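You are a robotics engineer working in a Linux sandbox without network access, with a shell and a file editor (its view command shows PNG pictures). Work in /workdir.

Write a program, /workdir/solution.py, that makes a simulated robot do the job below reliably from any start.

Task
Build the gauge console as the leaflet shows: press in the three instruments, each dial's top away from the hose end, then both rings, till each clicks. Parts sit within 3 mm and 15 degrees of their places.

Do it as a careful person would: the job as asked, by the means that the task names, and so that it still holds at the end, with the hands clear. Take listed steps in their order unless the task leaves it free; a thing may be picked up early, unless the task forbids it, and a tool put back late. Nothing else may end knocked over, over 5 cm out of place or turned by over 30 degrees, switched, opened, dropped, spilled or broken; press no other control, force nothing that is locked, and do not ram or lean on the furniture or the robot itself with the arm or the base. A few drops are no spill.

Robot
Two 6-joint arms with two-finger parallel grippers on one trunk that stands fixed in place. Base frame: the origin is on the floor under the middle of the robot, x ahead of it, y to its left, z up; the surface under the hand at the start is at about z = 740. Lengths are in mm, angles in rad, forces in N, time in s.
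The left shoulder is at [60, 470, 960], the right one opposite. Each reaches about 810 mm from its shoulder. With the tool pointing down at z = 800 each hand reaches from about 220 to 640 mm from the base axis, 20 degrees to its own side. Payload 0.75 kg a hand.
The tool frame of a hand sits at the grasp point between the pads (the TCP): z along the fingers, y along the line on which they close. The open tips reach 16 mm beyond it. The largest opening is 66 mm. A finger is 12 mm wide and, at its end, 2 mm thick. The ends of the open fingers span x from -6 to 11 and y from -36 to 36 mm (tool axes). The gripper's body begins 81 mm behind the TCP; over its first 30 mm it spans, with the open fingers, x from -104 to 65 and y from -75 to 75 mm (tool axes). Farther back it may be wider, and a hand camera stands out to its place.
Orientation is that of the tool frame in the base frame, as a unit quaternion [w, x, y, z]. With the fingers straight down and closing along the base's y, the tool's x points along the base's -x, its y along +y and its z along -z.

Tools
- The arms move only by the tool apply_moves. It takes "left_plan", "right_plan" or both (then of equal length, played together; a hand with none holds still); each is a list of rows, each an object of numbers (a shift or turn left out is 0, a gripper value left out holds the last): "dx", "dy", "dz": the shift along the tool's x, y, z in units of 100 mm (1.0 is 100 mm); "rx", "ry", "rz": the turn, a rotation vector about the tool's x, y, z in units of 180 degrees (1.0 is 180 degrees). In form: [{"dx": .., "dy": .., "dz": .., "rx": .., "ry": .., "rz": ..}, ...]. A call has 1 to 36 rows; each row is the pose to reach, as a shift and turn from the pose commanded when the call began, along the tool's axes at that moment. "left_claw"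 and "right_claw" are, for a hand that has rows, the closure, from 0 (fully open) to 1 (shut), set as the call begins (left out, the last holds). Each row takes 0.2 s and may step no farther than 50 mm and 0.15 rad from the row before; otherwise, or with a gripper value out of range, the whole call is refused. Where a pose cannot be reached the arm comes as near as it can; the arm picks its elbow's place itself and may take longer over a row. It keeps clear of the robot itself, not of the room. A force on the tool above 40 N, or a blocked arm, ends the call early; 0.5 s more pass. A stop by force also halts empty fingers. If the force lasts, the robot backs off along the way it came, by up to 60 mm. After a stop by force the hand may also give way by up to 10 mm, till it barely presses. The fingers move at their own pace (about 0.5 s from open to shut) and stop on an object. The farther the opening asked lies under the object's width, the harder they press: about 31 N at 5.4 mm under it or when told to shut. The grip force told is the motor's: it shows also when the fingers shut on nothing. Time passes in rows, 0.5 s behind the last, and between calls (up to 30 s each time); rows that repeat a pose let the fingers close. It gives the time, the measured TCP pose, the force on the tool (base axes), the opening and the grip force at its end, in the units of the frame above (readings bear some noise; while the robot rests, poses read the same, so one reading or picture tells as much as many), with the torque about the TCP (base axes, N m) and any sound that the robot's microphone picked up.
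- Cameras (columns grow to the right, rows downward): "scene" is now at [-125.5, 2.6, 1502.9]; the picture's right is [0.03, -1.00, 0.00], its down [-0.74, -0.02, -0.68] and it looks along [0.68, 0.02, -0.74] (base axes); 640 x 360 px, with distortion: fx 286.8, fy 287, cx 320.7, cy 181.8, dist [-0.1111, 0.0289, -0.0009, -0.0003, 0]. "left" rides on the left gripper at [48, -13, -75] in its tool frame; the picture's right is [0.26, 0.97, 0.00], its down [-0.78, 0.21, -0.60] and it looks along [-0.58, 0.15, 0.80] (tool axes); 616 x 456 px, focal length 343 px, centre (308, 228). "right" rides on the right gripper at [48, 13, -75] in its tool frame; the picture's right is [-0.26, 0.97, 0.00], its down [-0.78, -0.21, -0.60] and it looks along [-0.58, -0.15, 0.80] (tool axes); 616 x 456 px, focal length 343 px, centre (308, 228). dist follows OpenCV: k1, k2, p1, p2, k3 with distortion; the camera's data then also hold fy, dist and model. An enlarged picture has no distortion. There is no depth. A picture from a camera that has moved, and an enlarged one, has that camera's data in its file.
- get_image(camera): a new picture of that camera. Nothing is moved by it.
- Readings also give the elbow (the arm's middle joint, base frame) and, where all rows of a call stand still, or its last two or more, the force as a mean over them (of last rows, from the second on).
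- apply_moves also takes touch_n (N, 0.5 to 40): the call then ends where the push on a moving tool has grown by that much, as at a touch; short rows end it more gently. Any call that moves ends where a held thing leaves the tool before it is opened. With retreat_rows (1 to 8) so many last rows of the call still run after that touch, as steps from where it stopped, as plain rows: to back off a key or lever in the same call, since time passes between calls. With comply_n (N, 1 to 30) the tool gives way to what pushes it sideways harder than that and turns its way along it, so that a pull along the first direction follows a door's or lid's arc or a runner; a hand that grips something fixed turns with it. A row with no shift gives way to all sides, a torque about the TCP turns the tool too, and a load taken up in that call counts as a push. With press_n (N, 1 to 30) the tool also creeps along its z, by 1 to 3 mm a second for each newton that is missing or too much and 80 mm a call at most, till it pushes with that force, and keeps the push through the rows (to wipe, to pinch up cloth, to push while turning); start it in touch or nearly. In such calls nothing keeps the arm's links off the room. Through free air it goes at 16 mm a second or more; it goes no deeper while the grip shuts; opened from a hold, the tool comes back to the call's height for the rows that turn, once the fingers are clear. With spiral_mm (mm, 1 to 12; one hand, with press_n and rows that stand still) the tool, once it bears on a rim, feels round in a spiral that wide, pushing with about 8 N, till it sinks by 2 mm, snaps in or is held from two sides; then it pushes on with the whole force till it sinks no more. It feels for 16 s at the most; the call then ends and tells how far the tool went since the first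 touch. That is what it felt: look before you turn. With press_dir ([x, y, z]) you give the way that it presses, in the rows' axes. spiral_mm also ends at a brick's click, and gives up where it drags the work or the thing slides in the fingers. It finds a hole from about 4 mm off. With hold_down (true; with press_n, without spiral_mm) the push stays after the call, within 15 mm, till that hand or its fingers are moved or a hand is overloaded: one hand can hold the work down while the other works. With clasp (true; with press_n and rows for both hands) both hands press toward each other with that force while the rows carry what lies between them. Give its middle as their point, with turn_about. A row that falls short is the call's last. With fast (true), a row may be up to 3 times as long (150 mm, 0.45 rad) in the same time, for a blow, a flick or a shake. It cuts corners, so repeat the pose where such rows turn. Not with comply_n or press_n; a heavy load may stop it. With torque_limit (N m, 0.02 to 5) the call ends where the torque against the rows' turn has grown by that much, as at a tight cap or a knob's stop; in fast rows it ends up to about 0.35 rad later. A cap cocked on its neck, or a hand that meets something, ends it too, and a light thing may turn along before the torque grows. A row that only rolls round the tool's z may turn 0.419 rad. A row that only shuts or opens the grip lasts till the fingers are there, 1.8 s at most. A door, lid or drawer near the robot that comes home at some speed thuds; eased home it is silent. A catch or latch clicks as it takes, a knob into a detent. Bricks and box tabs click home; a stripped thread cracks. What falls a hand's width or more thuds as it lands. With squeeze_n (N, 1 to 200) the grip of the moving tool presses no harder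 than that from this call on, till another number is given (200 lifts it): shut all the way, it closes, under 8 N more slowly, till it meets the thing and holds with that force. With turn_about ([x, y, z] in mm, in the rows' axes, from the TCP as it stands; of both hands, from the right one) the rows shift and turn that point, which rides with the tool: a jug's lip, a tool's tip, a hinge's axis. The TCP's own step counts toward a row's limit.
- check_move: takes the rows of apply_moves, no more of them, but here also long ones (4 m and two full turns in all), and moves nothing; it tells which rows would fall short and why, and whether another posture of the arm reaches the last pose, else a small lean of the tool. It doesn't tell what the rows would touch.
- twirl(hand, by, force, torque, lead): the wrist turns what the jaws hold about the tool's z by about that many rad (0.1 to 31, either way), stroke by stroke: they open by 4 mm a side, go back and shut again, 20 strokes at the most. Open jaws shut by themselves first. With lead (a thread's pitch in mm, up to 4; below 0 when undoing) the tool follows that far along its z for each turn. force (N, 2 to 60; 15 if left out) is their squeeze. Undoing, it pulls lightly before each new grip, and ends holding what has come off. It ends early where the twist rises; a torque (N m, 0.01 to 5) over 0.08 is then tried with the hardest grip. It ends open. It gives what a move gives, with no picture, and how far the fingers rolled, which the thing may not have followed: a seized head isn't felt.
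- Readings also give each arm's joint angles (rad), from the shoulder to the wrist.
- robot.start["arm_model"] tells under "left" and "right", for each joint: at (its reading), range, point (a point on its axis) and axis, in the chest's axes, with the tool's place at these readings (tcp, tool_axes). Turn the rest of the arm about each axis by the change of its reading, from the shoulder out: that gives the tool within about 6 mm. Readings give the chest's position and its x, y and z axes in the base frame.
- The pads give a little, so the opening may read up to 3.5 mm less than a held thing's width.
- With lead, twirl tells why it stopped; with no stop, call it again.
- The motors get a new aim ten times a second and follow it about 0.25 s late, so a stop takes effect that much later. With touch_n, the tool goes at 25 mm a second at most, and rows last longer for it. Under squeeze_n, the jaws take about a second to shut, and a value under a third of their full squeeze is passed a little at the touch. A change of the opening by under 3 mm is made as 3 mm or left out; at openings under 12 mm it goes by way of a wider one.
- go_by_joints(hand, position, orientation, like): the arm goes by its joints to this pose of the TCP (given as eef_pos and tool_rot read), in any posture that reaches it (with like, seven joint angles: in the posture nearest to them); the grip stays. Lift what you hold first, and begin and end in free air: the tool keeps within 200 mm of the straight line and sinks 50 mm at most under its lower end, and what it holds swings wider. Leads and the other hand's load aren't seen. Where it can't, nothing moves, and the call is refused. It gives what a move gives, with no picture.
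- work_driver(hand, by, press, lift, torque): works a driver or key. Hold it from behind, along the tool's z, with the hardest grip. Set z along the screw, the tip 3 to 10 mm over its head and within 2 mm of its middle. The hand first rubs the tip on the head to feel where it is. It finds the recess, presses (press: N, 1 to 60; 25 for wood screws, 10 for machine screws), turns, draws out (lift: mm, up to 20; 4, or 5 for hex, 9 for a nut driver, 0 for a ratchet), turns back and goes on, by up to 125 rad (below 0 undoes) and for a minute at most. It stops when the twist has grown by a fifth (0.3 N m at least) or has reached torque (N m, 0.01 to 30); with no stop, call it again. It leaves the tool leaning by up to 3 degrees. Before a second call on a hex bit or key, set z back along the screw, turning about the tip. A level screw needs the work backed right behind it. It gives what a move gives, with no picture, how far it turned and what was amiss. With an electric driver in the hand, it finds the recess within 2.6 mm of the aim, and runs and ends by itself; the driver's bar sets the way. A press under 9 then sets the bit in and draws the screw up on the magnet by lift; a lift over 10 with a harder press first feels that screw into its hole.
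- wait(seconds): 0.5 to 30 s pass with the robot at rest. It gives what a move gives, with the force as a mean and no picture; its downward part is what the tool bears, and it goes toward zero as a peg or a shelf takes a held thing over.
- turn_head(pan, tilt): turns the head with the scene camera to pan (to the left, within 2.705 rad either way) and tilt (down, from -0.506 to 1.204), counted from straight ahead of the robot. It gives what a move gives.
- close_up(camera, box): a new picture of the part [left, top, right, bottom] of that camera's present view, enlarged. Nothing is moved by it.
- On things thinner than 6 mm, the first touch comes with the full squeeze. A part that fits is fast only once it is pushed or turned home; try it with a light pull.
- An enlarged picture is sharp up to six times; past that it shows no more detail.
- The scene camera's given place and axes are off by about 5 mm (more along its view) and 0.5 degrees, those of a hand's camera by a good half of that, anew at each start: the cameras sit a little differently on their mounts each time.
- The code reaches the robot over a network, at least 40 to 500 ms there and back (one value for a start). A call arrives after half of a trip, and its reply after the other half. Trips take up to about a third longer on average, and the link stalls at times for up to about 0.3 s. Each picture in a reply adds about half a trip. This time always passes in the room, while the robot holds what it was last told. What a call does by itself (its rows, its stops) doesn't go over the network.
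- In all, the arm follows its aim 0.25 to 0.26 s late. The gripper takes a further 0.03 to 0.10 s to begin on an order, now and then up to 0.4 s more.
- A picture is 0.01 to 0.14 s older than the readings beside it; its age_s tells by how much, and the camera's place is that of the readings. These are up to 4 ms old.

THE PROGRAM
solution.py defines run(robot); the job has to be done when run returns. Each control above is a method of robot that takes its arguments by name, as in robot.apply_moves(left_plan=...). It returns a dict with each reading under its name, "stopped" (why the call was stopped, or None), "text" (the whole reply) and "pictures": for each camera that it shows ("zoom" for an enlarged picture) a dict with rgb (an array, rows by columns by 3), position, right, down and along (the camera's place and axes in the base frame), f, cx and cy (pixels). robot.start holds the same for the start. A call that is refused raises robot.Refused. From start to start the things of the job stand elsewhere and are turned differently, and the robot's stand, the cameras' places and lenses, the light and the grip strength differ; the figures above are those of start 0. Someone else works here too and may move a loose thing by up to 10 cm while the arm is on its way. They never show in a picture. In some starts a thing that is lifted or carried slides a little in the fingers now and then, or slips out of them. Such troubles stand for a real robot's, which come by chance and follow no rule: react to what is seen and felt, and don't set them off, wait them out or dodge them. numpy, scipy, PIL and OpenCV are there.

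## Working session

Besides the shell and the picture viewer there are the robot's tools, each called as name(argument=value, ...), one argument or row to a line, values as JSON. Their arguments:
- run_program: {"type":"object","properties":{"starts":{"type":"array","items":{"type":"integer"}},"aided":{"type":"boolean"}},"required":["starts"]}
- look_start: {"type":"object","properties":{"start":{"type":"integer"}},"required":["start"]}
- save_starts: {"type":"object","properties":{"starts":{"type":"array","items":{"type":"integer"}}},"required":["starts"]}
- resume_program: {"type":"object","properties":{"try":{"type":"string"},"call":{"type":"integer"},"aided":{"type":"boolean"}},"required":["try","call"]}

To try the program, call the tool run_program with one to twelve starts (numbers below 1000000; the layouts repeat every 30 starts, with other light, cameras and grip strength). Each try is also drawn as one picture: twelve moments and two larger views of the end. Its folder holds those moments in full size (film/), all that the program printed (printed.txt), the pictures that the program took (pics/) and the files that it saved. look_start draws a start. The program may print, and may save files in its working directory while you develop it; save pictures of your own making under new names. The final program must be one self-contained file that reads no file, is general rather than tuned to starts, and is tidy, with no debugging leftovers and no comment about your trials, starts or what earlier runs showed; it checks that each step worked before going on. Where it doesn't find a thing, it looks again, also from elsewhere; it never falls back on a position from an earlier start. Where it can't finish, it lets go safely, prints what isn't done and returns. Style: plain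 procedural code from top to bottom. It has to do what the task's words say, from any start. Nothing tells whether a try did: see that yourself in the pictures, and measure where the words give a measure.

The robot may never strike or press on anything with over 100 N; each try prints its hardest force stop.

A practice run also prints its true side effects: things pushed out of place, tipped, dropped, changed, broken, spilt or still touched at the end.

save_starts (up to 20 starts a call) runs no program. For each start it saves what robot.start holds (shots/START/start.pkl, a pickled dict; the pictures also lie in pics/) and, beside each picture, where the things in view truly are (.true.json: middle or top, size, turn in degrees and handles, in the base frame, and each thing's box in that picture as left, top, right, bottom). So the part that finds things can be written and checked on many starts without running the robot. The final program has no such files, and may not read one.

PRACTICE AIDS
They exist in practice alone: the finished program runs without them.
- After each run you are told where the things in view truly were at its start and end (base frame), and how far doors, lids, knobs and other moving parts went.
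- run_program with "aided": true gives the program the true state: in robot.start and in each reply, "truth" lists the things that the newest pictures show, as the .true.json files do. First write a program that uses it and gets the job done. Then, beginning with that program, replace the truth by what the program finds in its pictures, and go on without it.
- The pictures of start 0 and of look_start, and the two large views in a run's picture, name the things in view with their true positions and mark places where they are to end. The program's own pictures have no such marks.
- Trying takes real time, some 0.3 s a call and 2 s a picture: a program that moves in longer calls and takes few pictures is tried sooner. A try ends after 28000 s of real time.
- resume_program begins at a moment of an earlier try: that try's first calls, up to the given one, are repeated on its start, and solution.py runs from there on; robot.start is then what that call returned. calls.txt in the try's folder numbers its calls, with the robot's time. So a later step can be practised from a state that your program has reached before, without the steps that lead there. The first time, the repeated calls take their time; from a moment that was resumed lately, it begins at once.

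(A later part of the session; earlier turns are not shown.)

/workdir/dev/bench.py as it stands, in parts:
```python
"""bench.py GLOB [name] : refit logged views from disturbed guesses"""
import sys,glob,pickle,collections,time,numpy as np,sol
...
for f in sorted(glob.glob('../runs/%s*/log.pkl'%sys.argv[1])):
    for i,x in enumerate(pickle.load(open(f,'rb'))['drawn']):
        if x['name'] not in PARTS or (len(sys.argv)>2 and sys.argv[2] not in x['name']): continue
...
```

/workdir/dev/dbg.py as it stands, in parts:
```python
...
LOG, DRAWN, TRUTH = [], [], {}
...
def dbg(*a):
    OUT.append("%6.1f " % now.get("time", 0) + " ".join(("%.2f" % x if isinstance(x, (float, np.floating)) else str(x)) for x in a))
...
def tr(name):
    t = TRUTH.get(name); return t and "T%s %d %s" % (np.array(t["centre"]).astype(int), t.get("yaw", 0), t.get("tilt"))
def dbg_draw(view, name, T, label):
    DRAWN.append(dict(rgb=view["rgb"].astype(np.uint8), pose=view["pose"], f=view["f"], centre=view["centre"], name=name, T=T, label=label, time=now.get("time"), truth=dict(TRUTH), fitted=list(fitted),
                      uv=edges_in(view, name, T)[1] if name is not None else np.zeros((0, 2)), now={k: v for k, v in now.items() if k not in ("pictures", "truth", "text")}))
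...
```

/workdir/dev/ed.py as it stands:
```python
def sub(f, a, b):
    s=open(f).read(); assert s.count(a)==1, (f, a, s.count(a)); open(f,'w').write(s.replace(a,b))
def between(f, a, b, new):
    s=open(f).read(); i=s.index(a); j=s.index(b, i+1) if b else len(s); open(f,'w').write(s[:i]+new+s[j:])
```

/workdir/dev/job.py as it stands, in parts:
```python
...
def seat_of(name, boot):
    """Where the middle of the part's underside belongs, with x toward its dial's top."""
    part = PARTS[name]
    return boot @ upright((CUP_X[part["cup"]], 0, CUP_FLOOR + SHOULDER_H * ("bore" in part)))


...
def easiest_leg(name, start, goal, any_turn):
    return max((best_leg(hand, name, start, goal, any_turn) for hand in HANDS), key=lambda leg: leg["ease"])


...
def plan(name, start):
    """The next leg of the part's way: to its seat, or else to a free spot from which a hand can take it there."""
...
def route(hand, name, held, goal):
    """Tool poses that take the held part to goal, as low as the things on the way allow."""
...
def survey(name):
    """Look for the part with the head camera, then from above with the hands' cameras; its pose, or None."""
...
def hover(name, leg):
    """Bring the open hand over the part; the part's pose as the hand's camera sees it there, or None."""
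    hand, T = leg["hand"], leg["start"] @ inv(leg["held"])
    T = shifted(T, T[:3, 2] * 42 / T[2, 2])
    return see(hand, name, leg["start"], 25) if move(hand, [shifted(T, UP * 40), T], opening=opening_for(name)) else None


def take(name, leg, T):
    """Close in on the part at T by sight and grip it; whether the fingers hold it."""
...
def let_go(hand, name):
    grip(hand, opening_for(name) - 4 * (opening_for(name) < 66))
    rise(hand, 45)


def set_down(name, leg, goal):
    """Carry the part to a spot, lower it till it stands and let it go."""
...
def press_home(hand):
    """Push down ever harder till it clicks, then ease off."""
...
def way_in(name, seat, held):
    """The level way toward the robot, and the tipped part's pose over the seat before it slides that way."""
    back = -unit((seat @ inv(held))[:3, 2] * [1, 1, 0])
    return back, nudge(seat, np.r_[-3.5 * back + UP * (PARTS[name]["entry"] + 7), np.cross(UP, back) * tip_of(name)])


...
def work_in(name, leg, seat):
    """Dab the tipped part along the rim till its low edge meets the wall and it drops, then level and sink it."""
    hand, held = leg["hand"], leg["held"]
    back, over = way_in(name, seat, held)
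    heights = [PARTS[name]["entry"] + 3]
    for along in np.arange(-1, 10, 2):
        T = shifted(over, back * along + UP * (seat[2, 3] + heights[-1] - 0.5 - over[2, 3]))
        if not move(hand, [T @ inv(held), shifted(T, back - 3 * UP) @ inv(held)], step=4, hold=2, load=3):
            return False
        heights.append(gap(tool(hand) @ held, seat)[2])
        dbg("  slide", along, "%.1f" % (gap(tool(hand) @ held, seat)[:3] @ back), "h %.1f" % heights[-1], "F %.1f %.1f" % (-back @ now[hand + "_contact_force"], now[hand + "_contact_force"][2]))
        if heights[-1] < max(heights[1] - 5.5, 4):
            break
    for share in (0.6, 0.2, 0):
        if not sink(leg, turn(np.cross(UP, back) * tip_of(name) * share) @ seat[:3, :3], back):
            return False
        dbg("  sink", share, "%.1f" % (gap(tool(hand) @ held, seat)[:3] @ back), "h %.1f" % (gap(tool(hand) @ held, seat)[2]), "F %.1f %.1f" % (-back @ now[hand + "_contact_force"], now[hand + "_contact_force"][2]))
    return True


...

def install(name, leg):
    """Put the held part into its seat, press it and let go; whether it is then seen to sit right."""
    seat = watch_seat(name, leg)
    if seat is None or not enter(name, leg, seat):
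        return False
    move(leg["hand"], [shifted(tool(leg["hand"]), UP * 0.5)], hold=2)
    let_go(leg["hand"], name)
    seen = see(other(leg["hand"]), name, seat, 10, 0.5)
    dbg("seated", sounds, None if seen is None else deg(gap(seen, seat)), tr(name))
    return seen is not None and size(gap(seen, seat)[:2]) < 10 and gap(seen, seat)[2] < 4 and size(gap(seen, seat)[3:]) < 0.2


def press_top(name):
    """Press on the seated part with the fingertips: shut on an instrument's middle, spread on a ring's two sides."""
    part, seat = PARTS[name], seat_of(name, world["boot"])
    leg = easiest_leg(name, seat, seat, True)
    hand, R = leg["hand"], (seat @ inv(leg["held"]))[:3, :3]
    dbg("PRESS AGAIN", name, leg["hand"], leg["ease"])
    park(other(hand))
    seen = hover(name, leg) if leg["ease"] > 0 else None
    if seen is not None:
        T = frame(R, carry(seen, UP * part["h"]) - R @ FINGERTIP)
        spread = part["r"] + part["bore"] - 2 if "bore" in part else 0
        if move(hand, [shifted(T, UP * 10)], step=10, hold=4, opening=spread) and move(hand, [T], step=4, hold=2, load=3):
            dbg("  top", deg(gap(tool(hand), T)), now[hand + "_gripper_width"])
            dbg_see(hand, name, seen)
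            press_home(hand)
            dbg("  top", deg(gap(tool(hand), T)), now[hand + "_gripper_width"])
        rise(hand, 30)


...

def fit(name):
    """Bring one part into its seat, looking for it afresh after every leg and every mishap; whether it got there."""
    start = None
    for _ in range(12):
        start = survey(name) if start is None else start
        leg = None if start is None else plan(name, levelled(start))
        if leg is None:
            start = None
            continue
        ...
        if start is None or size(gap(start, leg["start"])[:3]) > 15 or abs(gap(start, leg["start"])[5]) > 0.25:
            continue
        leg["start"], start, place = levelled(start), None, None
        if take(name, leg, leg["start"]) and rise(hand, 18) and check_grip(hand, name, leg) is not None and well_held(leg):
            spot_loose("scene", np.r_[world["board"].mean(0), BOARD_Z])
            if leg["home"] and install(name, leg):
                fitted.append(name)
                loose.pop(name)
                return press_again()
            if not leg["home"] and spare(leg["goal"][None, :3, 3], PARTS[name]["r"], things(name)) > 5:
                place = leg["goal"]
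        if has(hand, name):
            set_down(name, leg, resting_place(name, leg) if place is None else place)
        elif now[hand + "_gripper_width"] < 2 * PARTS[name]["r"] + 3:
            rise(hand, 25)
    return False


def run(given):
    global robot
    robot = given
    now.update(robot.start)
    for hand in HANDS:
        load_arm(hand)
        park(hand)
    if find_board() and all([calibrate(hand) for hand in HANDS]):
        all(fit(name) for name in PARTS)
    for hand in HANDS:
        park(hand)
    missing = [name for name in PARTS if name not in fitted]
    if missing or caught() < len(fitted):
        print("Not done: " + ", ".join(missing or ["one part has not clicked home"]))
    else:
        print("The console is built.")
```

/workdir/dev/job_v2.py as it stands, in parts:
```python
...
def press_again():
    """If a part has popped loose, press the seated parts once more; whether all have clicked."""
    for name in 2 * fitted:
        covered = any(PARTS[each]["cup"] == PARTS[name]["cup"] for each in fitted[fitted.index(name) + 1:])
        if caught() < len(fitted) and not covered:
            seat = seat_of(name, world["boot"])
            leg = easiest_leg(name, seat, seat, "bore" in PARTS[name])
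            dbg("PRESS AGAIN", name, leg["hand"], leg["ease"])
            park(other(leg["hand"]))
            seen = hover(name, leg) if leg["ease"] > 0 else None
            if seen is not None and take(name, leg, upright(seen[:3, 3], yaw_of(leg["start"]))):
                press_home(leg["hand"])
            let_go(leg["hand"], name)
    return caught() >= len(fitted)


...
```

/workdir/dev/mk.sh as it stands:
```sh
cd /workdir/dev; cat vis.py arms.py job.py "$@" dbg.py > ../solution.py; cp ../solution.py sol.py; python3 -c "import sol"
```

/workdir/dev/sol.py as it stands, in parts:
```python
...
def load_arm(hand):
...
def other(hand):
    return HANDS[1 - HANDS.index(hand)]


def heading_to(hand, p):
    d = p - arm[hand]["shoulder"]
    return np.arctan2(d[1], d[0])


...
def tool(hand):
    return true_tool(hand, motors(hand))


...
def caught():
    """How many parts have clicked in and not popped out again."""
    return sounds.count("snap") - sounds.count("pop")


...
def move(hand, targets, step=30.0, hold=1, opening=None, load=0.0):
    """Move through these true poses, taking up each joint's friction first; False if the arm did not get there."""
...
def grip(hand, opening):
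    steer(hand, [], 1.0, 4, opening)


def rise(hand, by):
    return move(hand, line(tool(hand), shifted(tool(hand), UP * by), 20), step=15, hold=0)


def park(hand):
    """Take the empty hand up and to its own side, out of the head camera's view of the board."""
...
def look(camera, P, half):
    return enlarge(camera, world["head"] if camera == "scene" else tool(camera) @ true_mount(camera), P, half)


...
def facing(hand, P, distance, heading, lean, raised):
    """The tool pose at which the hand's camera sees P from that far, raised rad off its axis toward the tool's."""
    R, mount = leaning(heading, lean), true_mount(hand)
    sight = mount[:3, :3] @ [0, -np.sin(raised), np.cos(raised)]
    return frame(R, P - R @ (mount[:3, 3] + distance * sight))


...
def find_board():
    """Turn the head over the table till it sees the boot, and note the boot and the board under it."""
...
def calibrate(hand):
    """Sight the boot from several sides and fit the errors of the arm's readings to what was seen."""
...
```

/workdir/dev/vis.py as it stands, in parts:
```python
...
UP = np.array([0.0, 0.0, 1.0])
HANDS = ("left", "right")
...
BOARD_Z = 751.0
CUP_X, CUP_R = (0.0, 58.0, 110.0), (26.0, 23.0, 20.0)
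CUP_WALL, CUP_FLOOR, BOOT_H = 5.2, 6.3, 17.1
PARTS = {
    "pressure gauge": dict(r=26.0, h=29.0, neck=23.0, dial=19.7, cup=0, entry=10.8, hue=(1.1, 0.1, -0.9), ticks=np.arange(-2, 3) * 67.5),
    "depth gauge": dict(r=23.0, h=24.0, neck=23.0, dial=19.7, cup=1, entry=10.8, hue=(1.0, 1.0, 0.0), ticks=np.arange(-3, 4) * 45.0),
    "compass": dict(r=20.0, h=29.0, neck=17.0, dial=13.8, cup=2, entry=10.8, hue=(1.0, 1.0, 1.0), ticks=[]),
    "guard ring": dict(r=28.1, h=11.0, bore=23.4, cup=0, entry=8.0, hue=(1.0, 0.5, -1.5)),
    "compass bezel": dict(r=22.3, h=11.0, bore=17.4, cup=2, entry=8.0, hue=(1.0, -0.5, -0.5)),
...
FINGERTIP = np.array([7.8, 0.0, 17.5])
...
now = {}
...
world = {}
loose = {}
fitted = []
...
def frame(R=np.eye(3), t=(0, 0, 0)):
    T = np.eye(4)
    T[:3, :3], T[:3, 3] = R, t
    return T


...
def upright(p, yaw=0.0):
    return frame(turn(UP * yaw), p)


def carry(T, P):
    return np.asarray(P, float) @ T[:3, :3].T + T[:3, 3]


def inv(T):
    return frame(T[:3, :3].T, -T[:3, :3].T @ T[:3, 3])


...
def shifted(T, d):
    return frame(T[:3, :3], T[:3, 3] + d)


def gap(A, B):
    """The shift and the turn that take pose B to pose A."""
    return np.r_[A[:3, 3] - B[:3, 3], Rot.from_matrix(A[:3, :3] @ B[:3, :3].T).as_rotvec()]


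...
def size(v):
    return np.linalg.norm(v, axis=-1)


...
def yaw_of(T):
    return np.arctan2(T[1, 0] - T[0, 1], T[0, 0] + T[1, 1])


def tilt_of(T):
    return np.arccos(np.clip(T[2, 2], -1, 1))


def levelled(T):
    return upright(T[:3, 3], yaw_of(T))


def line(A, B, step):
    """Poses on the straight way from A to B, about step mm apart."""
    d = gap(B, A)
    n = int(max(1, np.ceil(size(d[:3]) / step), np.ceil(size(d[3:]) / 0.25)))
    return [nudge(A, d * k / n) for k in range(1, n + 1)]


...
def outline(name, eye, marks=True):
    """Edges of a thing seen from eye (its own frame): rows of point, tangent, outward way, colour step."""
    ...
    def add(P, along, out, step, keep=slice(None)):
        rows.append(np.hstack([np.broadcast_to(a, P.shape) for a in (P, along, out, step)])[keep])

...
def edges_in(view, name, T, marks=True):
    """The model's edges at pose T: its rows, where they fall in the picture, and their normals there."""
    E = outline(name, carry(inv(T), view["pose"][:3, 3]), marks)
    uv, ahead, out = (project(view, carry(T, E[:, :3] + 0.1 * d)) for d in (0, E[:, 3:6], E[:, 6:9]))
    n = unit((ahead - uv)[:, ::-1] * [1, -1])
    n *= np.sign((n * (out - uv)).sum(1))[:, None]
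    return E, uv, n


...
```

View /tmp/a.png

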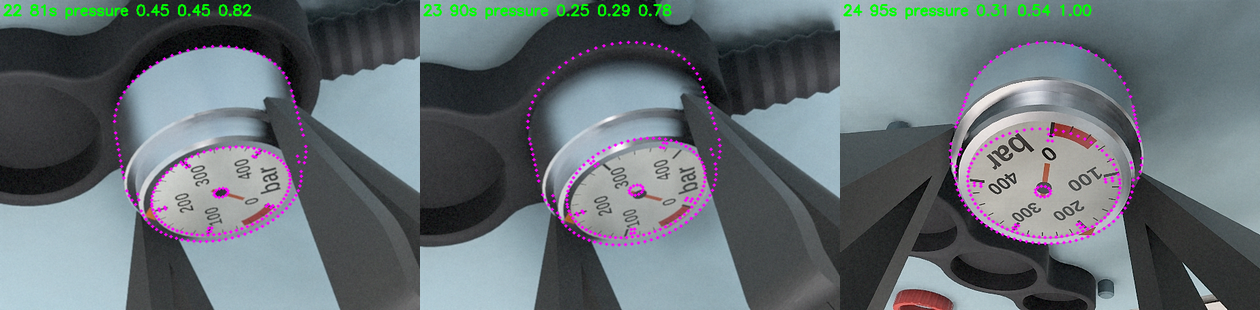

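```bash
cd /workdir/dev; python3 - <<'EOF'
from ed import *
sub('vis.py','''    E = outline(name, carry(inv(T), view["pose"][:3, 3]), marks)
''','''    E = outline(name, carry(inv(T), view["pose"][:3, 3]), marks)
    if name in PARTS:
        Q = carry(inv(world["boot"]) @ T, E[:, :3])
        sunk = (Q[:, 2] < BOOT_H + 1) & (np.hypot(Q[:, :1] - CUP_X, Q[:, 1:2]) < np.add(CUP_R, CUP_WALL)).any(1)
        E = E[~sunk] if sunk.mean() < 0.5 else E
''')
sub('job.py','''    move(leg["hand"], [shifted(tool(leg["hand"]), UP * 0.5)], hold=2)
''','''    press_home(leg["hand"])
''')
between('job.py','def press_top(','def fit(','''def press_afresh(name):
    """Press a seated instrument with the shut fingertips, or a ring in a new grip; False if it is not in its seat."""
    part, seat = PARTS[name], seat_of(name, world["boot"])
    leg = easiest_leg(name, seat, seat, True)
    hand, R = leg["hand"], (seat @ inv(leg["held"]))[:3, :3]
    dbg("PRESS AGAIN", name, leg["hand"], leg["ease"])
    park(other(hand))
    seen = hover(name, leg)
    if not sits(name, seen, seat):
        return False
    if "bore" in part:
        if take(name, leg, upright(seen[:3, 3], yaw_of(leg["start"]))):
            press_home(hand)
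        let_go(hand, name)
    else:
        T = frame(R, carry(seen, UP * part["h"]) - R @ FINGERTIP)
        if move(hand, [shifted(T, UP * 10)], step=10, hold=4, opening=0) and move(hand, [T], step=4, hold=2, load=3):
            press_home(hand)
        rise(hand, 30)
    return True


def press_again():
    """If the last part has not clicked, or any has popped loose, press once more; whether all in the boot have clicked."""
    for name in 3 * (fitted if "pop" in sounds else fitted[-1:]):
        covered = name not in fitted or any(PARTS[each]["cup"] == PARTS[name]["cup"] for each in fitted[fitted.index(name) + 1:])
        if caught() < len(fitted) and not covered and not press_afresh(name):
            fitted.remove(name)
    return caught() >= len(fitted)


''')
sub('job.py','''    return seen is not None and size(gap(seen, seat)[:2]) < 10 and gap(seen, seat)[2] < 4 and size(gap(seen, seat)[3:]) < 0.2
''','''    return sits(name, seen, seat)
''')
sub('job.py','''def install(''','''def sits(name, seen, seat):
    """Whether the part was seen down in its seat, level, and with its dial's top the right way."""
    if seen is None:
        return False
    off = gap(seen, seat)
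    return size(off[:2]) < 10 and off[2] < 4.5 and tilt_of(seen) < 0.1 and ("bore" in PARTS[name] or abs(off[5]) < 0.2)


def install(''')
sub('job.py','''                return press_again()
''','''                return True
''')
sub('job.py','''        all(fit(name) for name in PARTS)
''','''        for _ in range(3 * len(PARTS)):
            if not press_again() or len(fitted) == len(PARTS) or not fit(next(name for name in PARTS if name not in fitted)):
                break
''')
sub('bench.py','''    for i,x in enumerate(pickle.load(open(f,'rb'))['drawn']):''','''    P=pickle.load(open(f,'rb')); world.update(P['world'])
    for i,x in enumerate(P['drawn']):''')
EOF
cat > e10.py <<'EOF'


def run(given):
    global robot
    robot = given
    now.update(robot.start)
    rng = np.random.default_rng(int(abs(now["left_eef_pos"][2]) * 10))
    for hand in HANDS:
        load_arm(hand); park(hand)
    find_board(); [calibrate(hand) for hand in HANDS]
    names = list(PARTS)
    if rng.random() < 0.35:
        for name in names[:3]: fit(name)
        names = names[3:]
    else:
        names = names[2::-1]
    for name in names:
        for _ in range(4):
            start = survey(name)
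            leg = None if start is None else plan(name, levelled(start))
            if leg is None: continue
            hand = leg["hand"]; park(other(hand)); start = hover(name, leg)
            if start is None or size(gap(start, leg["start"])[:3]) > 15: continue
            if not (take(name, leg, levelled(start)) and rise(hand, 18)): continue
            if not leg["home"]:
                set_down(name, leg, leg["goal"]); continue
            path = route(hand, name, leg["held"], shifted(way_in(name, leg["goal"], leg["held"])[1], UP * 6))
            path = [T for A, B in zip(path, path[1:]) for T in line(A, B, 3)]
            d = rng.uniform(0, 50)
            k = next(i for i, T in enumerate(path) if size(gap(T @ leg["held"], leg["goal"])[:2]) < max(d, 5))
            move(hand, path[:k:8] + [shifted(path[k], -UP * rng.uniform(0, 8))], step=20)
            grip(hand, 66); rise(hand, 60); park(hand)
            view = look("scene", np.r_[world["board"].mean(0), BOARD_Z], 190); dbg_draw(view, None, None, "DROP scene " + name)
            P = leg["goal"][:3, 3]
            for eye in HANDS:
                move(eye, [facing(eye, P, 260, heading_to(eye, P), 0.3, 0.1)], step=40, opening=66)
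                dbg_draw(look(eye, P, 110), None, None, "DROP %s %s" % (eye, name)); park(eye)
            dbg("DROP", name, d, tr(name)); print("DROP", name, "%.0f" % d, tr(name))
            loose[name] = upright(np.array(TRUTH[name]["centre"]) + world["boot"][:3, 3] - [525, 20, 751] - UP * PARTS[name]["h"] / 2) if name in TRUTH else loose[name]
            break
EOF
sh mk.sh e10.py
```

```text
(no output)
```

run_program(
  starts=[16,17,18,19,20,21,22,23],
  aided=true,
)

```text
start 16: the program ran to its end; ended at 237 s after 136 calls; force stops 0; side effects: none; picture: runs/022_start16/film.png
truly, at the start (base frame, mm): pressure gauge capsule middle [530.0, 145.0, 765.0], turned -40.0 degrees; depth gauge capsule middle [510.0, -100.0, 763.0], turned -155.0 degrees; compass capsule middle [565.0, -175.0, 765.0], turned -60.0 degrees; gauge guard ring middle [590.0, 225.0, 756.0], turned 90.0 degrees; compass bezel middle [610.0, -95.0, 756.0], turned 90.0 degrees; console boot middle [560.0, 20.0, 760.0], turned -90.0 degrees; console job board middle [565.0, 20.0, 750.0], turned -90.0 degrees; blue hose middle [502.0, -405.0, 744.0]
truly, at the end (base frame, mm): pressure gauge capsule middle [527.0, 66.0, 777.0], turned -69.0 degrees; depth gauge capsule middle [586.0, 20.0, 778.0], turned -87.0 degrees; compass capsule middle [635.0, 20.0, 780.0], turned -107.0 degrees; gauge guard ring middle [590.0, 225.0, 756.0], turned 90.0 degrees; compass bezel middle [610.0, -95.0, 756.0], turned 90.0 degrees; blue hose middle [502.0, -405.0, 744.0]; blue hose plug middle [607.0, -373.0, 747.0], turned -90.0 degrees; red hose middle [502.0, -523.0, 744.0]; red hose plug middle [607.0, -491.0, 747.0], turned -90.0 degrees; red hose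 plug middle [607.0, -555.0, 747.0], turned -90.0 degrees; green hose middle [502.0, -641.0, 744.0]; green hose plug middle [607.0, -609.0, 747.0], turned -90.0 degrees; console boot middle [560.0, 20.0, 760.0], turned -90.0 degrees; console job board middle [565.0, 20.0, 750.0], turned -90.0 degrees
DROP compass 37 T[600   5 783] -101 0
DROP depth gauge 5 T[586  20 778] -87 30
DROP pressure gauge 40 T[527  66 777] -69 35

start 17: the program ran to its end; ended at 378 s after 228 calls; force stops 0; side effects: none; picture: runs/022_start17/film.png
truly, at the start (base frame, mm): pressure gauge capsule middle [530.0, 145.0, 765.0], turned -40.0 degrees; depth gauge capsule middle [510.0, -100.0, 763.0], turned -155.0 degrees; compass capsule middle [565.0, -175.0, 765.0], turned -60.0 degrees; gauge guard ring middle [590.0, 225.0, 756.0], turned 90.0 degrees; compass bezel middle [610.0, -95.0, 756.0], turned 90.0 degrees; console boot middle [560.0, 20.0, 760.0], turned -90.0 degrees; console job board middle [565.0, 20.0, 750.0], turned -90.0 degrees; yellow hose middle [502.0, -759.0, 744.0]; green hose middle [502.0, -641.0, 744.0]; black hose middle [502.0, -877.0, 744.0]; red hose middle [502.0, -523.0, 744.0]; yellow hose plug middle [607.0, -727.0, 747.0], turned -90.0 degrees; green hose plug middle [607.0, -673.0, 747.0], turned -90.0 degrees; yellow hose plug middle [607.0, -791.0, 747.0], turned -90.0 degrees; green hose plug middle [607.0, -609.0, 747.0], turned -90.0 degrees; black hose plug middle [607.0, -845.0, 747.0], turned -90.0 degrees
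truly, at the end (base frame, mm): pressure gauge capsule middle [524.0, 20.0, 772.0], turned -91.0 degrees; depth gauge capsule middle [582.0, 20.0, 769.0], turned -89.0 degrees; compass capsule middle [634.0, 20.0, 772.0], turned -92.0 degrees; gauge guard ring middle [543.0, 70.0, 766.0], turned 75.0 degrees; compass bezel middle [605.0, -41.0, 756.0], turned 128.0 degrees; blue hose middle [502.0, -405.0, 744.0]; red hose middle [502.0, -523.0, 744.0]; blue hose plug middle [607.0, -373.0, 747.0], turned -90.0 degrees; blue hose plug middle [607.0, -437.0, 747.0], turned -90.0 degrees; red hose plug middle [607.0, -491.0, 747.0], turned -90.0 degrees; red hose plug middle [607.0, -555.0, 747.0], turned -90.0 degrees; green hose middle [502.0, -641.0, 744.0]; green hose plug middle [607.0, -609.0, 747.0], turned -90.0 degrees; console boot middle [559.0, 20.0, 760.0], turned -90.0 degrees; console job board middle [565.0, 20.0, 750.0], turned -90.0 degrees; green hose plug middle [607.0, -673.0, 747.0], turned -90.0 degrees
DROP guard ring 50 T[543  70 766] 75 21
DROP compass bezel 5 T[605 -41 756] 128 180

start 18: the program crashed; ended at 20 s after 20 calls; force stops 0; side effects: none; picture: runs/022_start18/film.png
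truly, at the start (base frame, mm): pressure gauge capsule middle [530.0, 145.0, 765.0], turned -40.0 degrees; depth gauge capsule middle [510.0, -100.0, 763.0], turned -155.0 degrees; compass capsule middle [565.0, -175.0, 765.0], turned -60.0 degrees; gauge guard ring middle [590.0, 225.0, 756.0], turned 90.0 degrees; compass bezel middle [610.0, -95.0, 756.0], turned 90.0 degrees; console boot middle [560.0, 20.0, 760.0], turned -90.0 degrees; console job board middle [565.0, 20.0, 750.0], turned -90.0 degrees; blue hose middle [502.0, -405.0, 744.0]
truly, at the end (base frame, mm): pressure gauge capsule middle [530.0, 145.0, 765.0], turned -40.0 degrees; depth gauge capsule middle [510.0, -100.0, 763.0], turned -155.0 degrees; compass capsule middle [565.0, -175.0, 765.0], turned -60.0 degrees; gauge guard ring middle [590.0, 225.0, 756.0], turned 90.0 degrees; compass bezel middle [610.0, -95.0, 756.0], turned 90.0 degrees; blue hose middle [502.0, -405.0, 744.0]; red hose middle [502.0, -523.0, 744.0]; blue hose plug middle [607.0, -373.0, 747.0], turned -90.0 degrees; blue hose plug middle [607.0, -437.0, 747.0], turned -90.0 degrees; console boot middle [560.0, 20.0, 760.0], turned -90.0 degrees; console job board middle [565.0, 20.0, 750.0], turned -90.0 degrees; red hose plug middle [607.0, -555.0, 747.0], turned -90.0 degrees; green hose middle [502.0, -641.0, 744.0]; green hose plug middle [607.0, -609.0, 747.0], turned -90.0 degrees
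Traceback (most recent call last):
  File "solution.py", line 1247, in run
    _run(r)
    ~~~~^^^
  File "solution.py", line 1180, in run
    find_board(); [calibrate(hand) for hand in HANDS]
                   ~~~~~~~~~^^^^^^
  File "solution.py", line 706, in calibrate
    boot = world["boot"] @ middle
           ~~~~~^^^^^^^^
KeyError: 'boot'

start 19: the program ran to its end; ended at 355 s after 227 calls; force stops 0; side effects: none; picture: runs/022_start19/film.png
truly, at the start (base frame, mm): pressure gauge capsule middle [530.0, 145.0, 765.0], turned -40.0 degrees; depth gauge capsule middle [510.0, -100.0, 763.0], turned -155.0 degrees; compass capsule middle [565.0, -175.0, 765.0], turned -60.0 degrees; gauge guard ring middle [590.0, 225.0, 756.0], turned 90.0 degrees; compass bezel middle [610.0, -95.0, 756.0], turned 90.0 degrees; console boot middle [560.0, 20.0, 760.0], turned -90.0 degrees; console job board middle [565.0, 20.0, 750.0], turned -90.0 degrees; blue hose middle [502.0, -405.0, 744.0]
truly, at the end (base frame, mm): pressure gauge capsule middle [523.0, 21.0, 772.0], turned -91.0 degrees; depth gauge capsule middle [581.0, 20.0, 769.0], turned -90.0 degrees; compass capsule middle [633.0, 20.0, 772.0], turned -92.0 degrees; gauge guard ring middle [539.0, 60.0, 774.0], turned 68.0 degrees; compass bezel middle [606.0, -40.0, 756.0], turned -105.0 degrees; blue hose middle [502.0, -405.0, 744.0]; red hose middle [502.0, -523.0, 744.0]; blue hose plug middle [608.0, -373.0, 747.0], turned -90.0 degrees; blue hose plug middle [608.0, -437.0, 747.0], turned -90.0 degrees; red hose plug middle [608.0, -491.0, 747.0], turned -90.0 degrees; green hose middle [503.0, -641.0, 744.0]; green hose plug middle [608.0, -609.0, 747.0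], turned -90.0 degrees; console boot middle [558.0, 21.0, 760.0], turned -90.0 degrees; console job board middle [565.0, 20.0, 750.0], turned -90.0 degrees
DROP guard ring 44 T[539  61 774] 68 43
DROP compass bezel 19 T[606 -40 756] -105 180

start 20: the program ran to its end; ended at 334 s after 218 calls; force stops 0; side effects: none; picture: runs/022_start20/film.png
truly, at the start (base frame, mm): pressure gauge capsule middle [530.0, 145.0, 765.0], turned -40.0 degrees; depth gauge capsule middle [510.0, -100.0, 763.0], turned -155.0 degrees; compass capsule middle [565.0, -175.0, 765.0], turned -60.0 degrees; gauge guard ring middle [590.0, 225.0, 756.0], turned 90.0 degrees; compass bezel middle [610.0, -95.0, 756.0], turned 90.0 degrees; yellow hose middle [502.0, -759.0, 744.0]; green hose middle [503.0, -641.0, 744.0]; console boot middle [560.0, 20.0, 760.0], turned -90.0 degrees; console job board middle [565.0, 20.0, 750.0], turned -90.0 degrees; black hose middle [503.0, -877.0, 744.0]; red hose middle [502.0, -523.0, 744.0]; yellow hose plug middle [608.0, -727.0, 747.0], turned -90.0 degrees; green hose plug middle [608.0, -673.0, 747.0], turned -90.0 degrees; yellow hose plug middle [608.0, -791.0, 747.0], turned -90.0 degrees; green hose plug middle [608.0, -609.0, 747.0], turned -90.0 degrees; black hose plug middle [608.0, -845.0, 747.0], turned -90.0 degrees
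truly, at the end (base frame, mm): pressure gauge capsule middle [523.0, 20.0, 772.0], turned -91.0 degrees; depth gauge capsule middle [581.0, 19.0, 769.0], turned -91.0 degrees; compass capsule middle [633.0, 18.0, 772.0], turned -93.0 degrees; gauge guard ring middle [547.0, 89.0, 756.0], turned -101.0 degrees; compass bezel middle [670.0, 26.0, 774.0], turned 114.0 degrees; blue hose middle [502.0, -405.0, 744.0]; red hose middle [502.0, -523.0, 744.0]; blue hose plug middle [608.0, -373.0, 747.0], turned -90.0 degrees; red hose plug middle [608.0, -555.0, 747.0], turned -90.0 degrees; green hose middle [503.0, -641.0, 744.0]; green hose plug middle [608.0, -609.0, 747.0], turned -90.0 degrees; console boot middle [558.0, 19.0, 760.0], turned -91.0 degrees; console job board middle [565.0, 20.0, 750.0], turned -90.0 degrees
DROP guard ring 24 T[547  89 756] -101 180
DROP compass bezel 3 T[670  26 774] 114 104

start 21: the program ran to its end; ended at 385 s after 229 calls; force stops 0; side effects: none; picture: runs/022_start21/film.png
truly, at the start (base frame, mm): pressure gauge capsule middle [530.0, 145.0, 765.0], turned -40.0 degrees; depth gauge capsule middle [510.0, -100.0, 763.0], turned -155.0 degrees; compass capsule middle [565.0, -175.0, 765.0], turned -60.0 degrees; gauge guard ring middle [590.0, 225.0, 756.0], turned 90.0 degrees; compass bezel middle [610.0, -95.0, 756.0], turned 90.0 degrees; blue hose middle [502.0, -405.0, 744.0]; console boot middle [560.0, 20.0, 760.0], turned -90.0 degrees; console job board middle [565.0, 20.0, 750.0], turned -90.0 degrees; blue hose plug middle [607.0, -373.0, 747.0], turned -90.0 degrees; blue hose plug middle [607.0, -437.0, 747.0], turned -90.0 degrees
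truly, at the end (base frame, mm): pressure gauge capsule middle [523.0, 20.0, 772.0], turned -89.0 degrees; depth gauge capsule middle [581.0, 19.0, 769.0], turned -90.0 degrees; compass capsule middle [633.0, 19.0, 772.0], turned -92.0 degrees; gauge guard ring middle [541.0, 58.0, 774.0], turned 71.0 degrees; compass bezel middle [622.0, -46.0, 756.0], turned -89.0 degrees; blue hose middle [502.0, -405.0, 744.0]; red hose middle [502.0, -523.0, 744.0]; blue hose plug middle [607.0, -373.0, 747.0], turned -90.0 degrees; blue hose plug middle [607.0, -437.0, 747.0], turned -90.0 degrees; red hose plug middle [607.0, -491.0, 747.0], turned -90.0 degrees; red hose plug middle [607.0, -555.0, 747.0], turned -90.0 degrees; green hose middle [502.0, -641.0, 744.0]; green hose plug middle [607.0, -609.0, 747.0], turned -90.0 degrees; console boot middle [558.0, 20.0, 760.0], turned -91.0 degrees; console job board middle [565.0, 20.0, 750.0], turned -90.0 degrees
DROP guard ring 42 T[541  58 774] 71 43
DROP compass bezel 18 T[622 -46 756] -89 180

start 22: the program ran to its end; ended at 211 s after 137 calls; force stops 0; side effects: none; picture: runs/022_start22/film.png
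truly, at the start (base frame, mm): pressure gauge capsule middle [530.0, 145.0, 765.0], turned -40.0 degrees; depth gauge capsule middle [510.0, -100.0, 763.0], turned -155.0 degrees; compass capsule middle [565.0, -175.0, 765.0], turned -60.0 degrees; gauge guard ring middle [590.0, 225.0, 756.0], turned 90.0 degrees; compass bezel middle [610.0, -95.0, 756.0], turned 90.0 degrees; console boot middle [560.0, 20.0, 760.0], turned -90.0 degrees; console job board middle [565.0, 20.0, 750.0], turned -90.0 degrees; blue hose middle [502.0, -405.0, 744.0]
truly, at the end (base frame, mm): pressure gauge capsule middle [531.0, 144.0, 765.0], turned -38.0 degrees; depth gauge capsule middle [516.0, -95.0, 763.0], turned -149.0 degrees; compass capsule middle [609.0, 7.0, 783.0], turned -97.0 degrees; gauge guard ring middle [590.0, 225.0, 756.0], turned 90.0 degrees; compass bezel middle [610.0, -95.0, 756.0], turned 90.0 degrees; blue hose middle [502.0, -405.0, 744.0]; blue hose plug middle [607.0, -373.0, 747.0], turned -90.0 degrees; red hose middle [502.0, -523.0, 744.0]; blue hose plug middle [607.0, -437.0, 747.0], turned -90.0 degrees; red hose plug middle [607.0, -491.0, 747.0], turned -90.0 degrees; red hose plug middle [607.0, -555.0, 747.0], turned -90.0 degrees; green hose middle [502.0, -641.0, 744.0]; green hose plug middle [607.0, -609.0, 747.0], turned -90.0 degrees; console boot middle [560.0, 20.0, 760.0], turned -90.0 degrees; console job board middle [565.0, 20.0, 750.0], turned -90.0 degrees; green hose plug middle [607.0, -673.0, 747.0], turned -90.0 degrees
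DROP compass 30 T[609   7 783] -97 0
DROP depth gauge 13 T[516 -95 763] -149 0
DROP pressure gauge 15 T[531 144 765] -38 0

start 23: the program ran to its end; ended at 407 s after 219 calls; force stops 0; side effects: none; picture: runs/022_start23/film.png
truly, at the start (base frame, mm): pressure gauge capsule middle [530.0, 145.0, 765.0], turned -40.0 degrees; depth gauge capsule middle [510.0, -100.0, 763.0], turned -155.0 degrees; compass capsule middle [565.0, -175.0, 765.0], turned -60.0 degrees; gauge guard ring middle [590.0, 225.0, 756.0], turned 90.0 degrees; compass bezel middle [610.0, -95.0, 756.0], turned 90.0 degrees; console boot middle [560.0, 20.0, 760.0], turned -90.0 degrees; console job board middle [565.0, 20.0, 750.0], turned -90.0 degrees
truly, at the end (base frame, mm): pressure gauge capsule middle [525.0, 21.0, 772.0], turned -88.0 degrees; depth gauge capsule middle [583.0, 21.0, 769.0], turned -90.0 degrees; compass capsule middle [635.0, 22.0, 772.0], turned -90.0 degrees; gauge guard ring middle [541.0, 56.0, 774.0], turned 69.0 degrees; compass bezel middle [588.0, -51.0, 756.0], turned -129.0 degrees; blue hose middle [502.0, -405.0, 744.0]; red hose middle [502.0, -523.0, 744.0]; blue hose plug middle [608.0, -373.0, 747.0], turned -90.0 degrees; red hose plug middle [608.0, -555.0, 747.0], turned -90.0 degrees; green hose middle [503.0, -641.0, 744.0]; green hose plug middle [608.0, -609.0, 747.0], turned -90.0 degrees; console boot middle [560.0, 21.0, 760.0], turned -90.0 degrees; console job board middle [565.0, 20.0, 750.0], turned -90.0 degrees
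DROP guard ring 43 T[541  57 774] 69 44
DROP compass bezel 47 T[588 -51 756] -129 180
```

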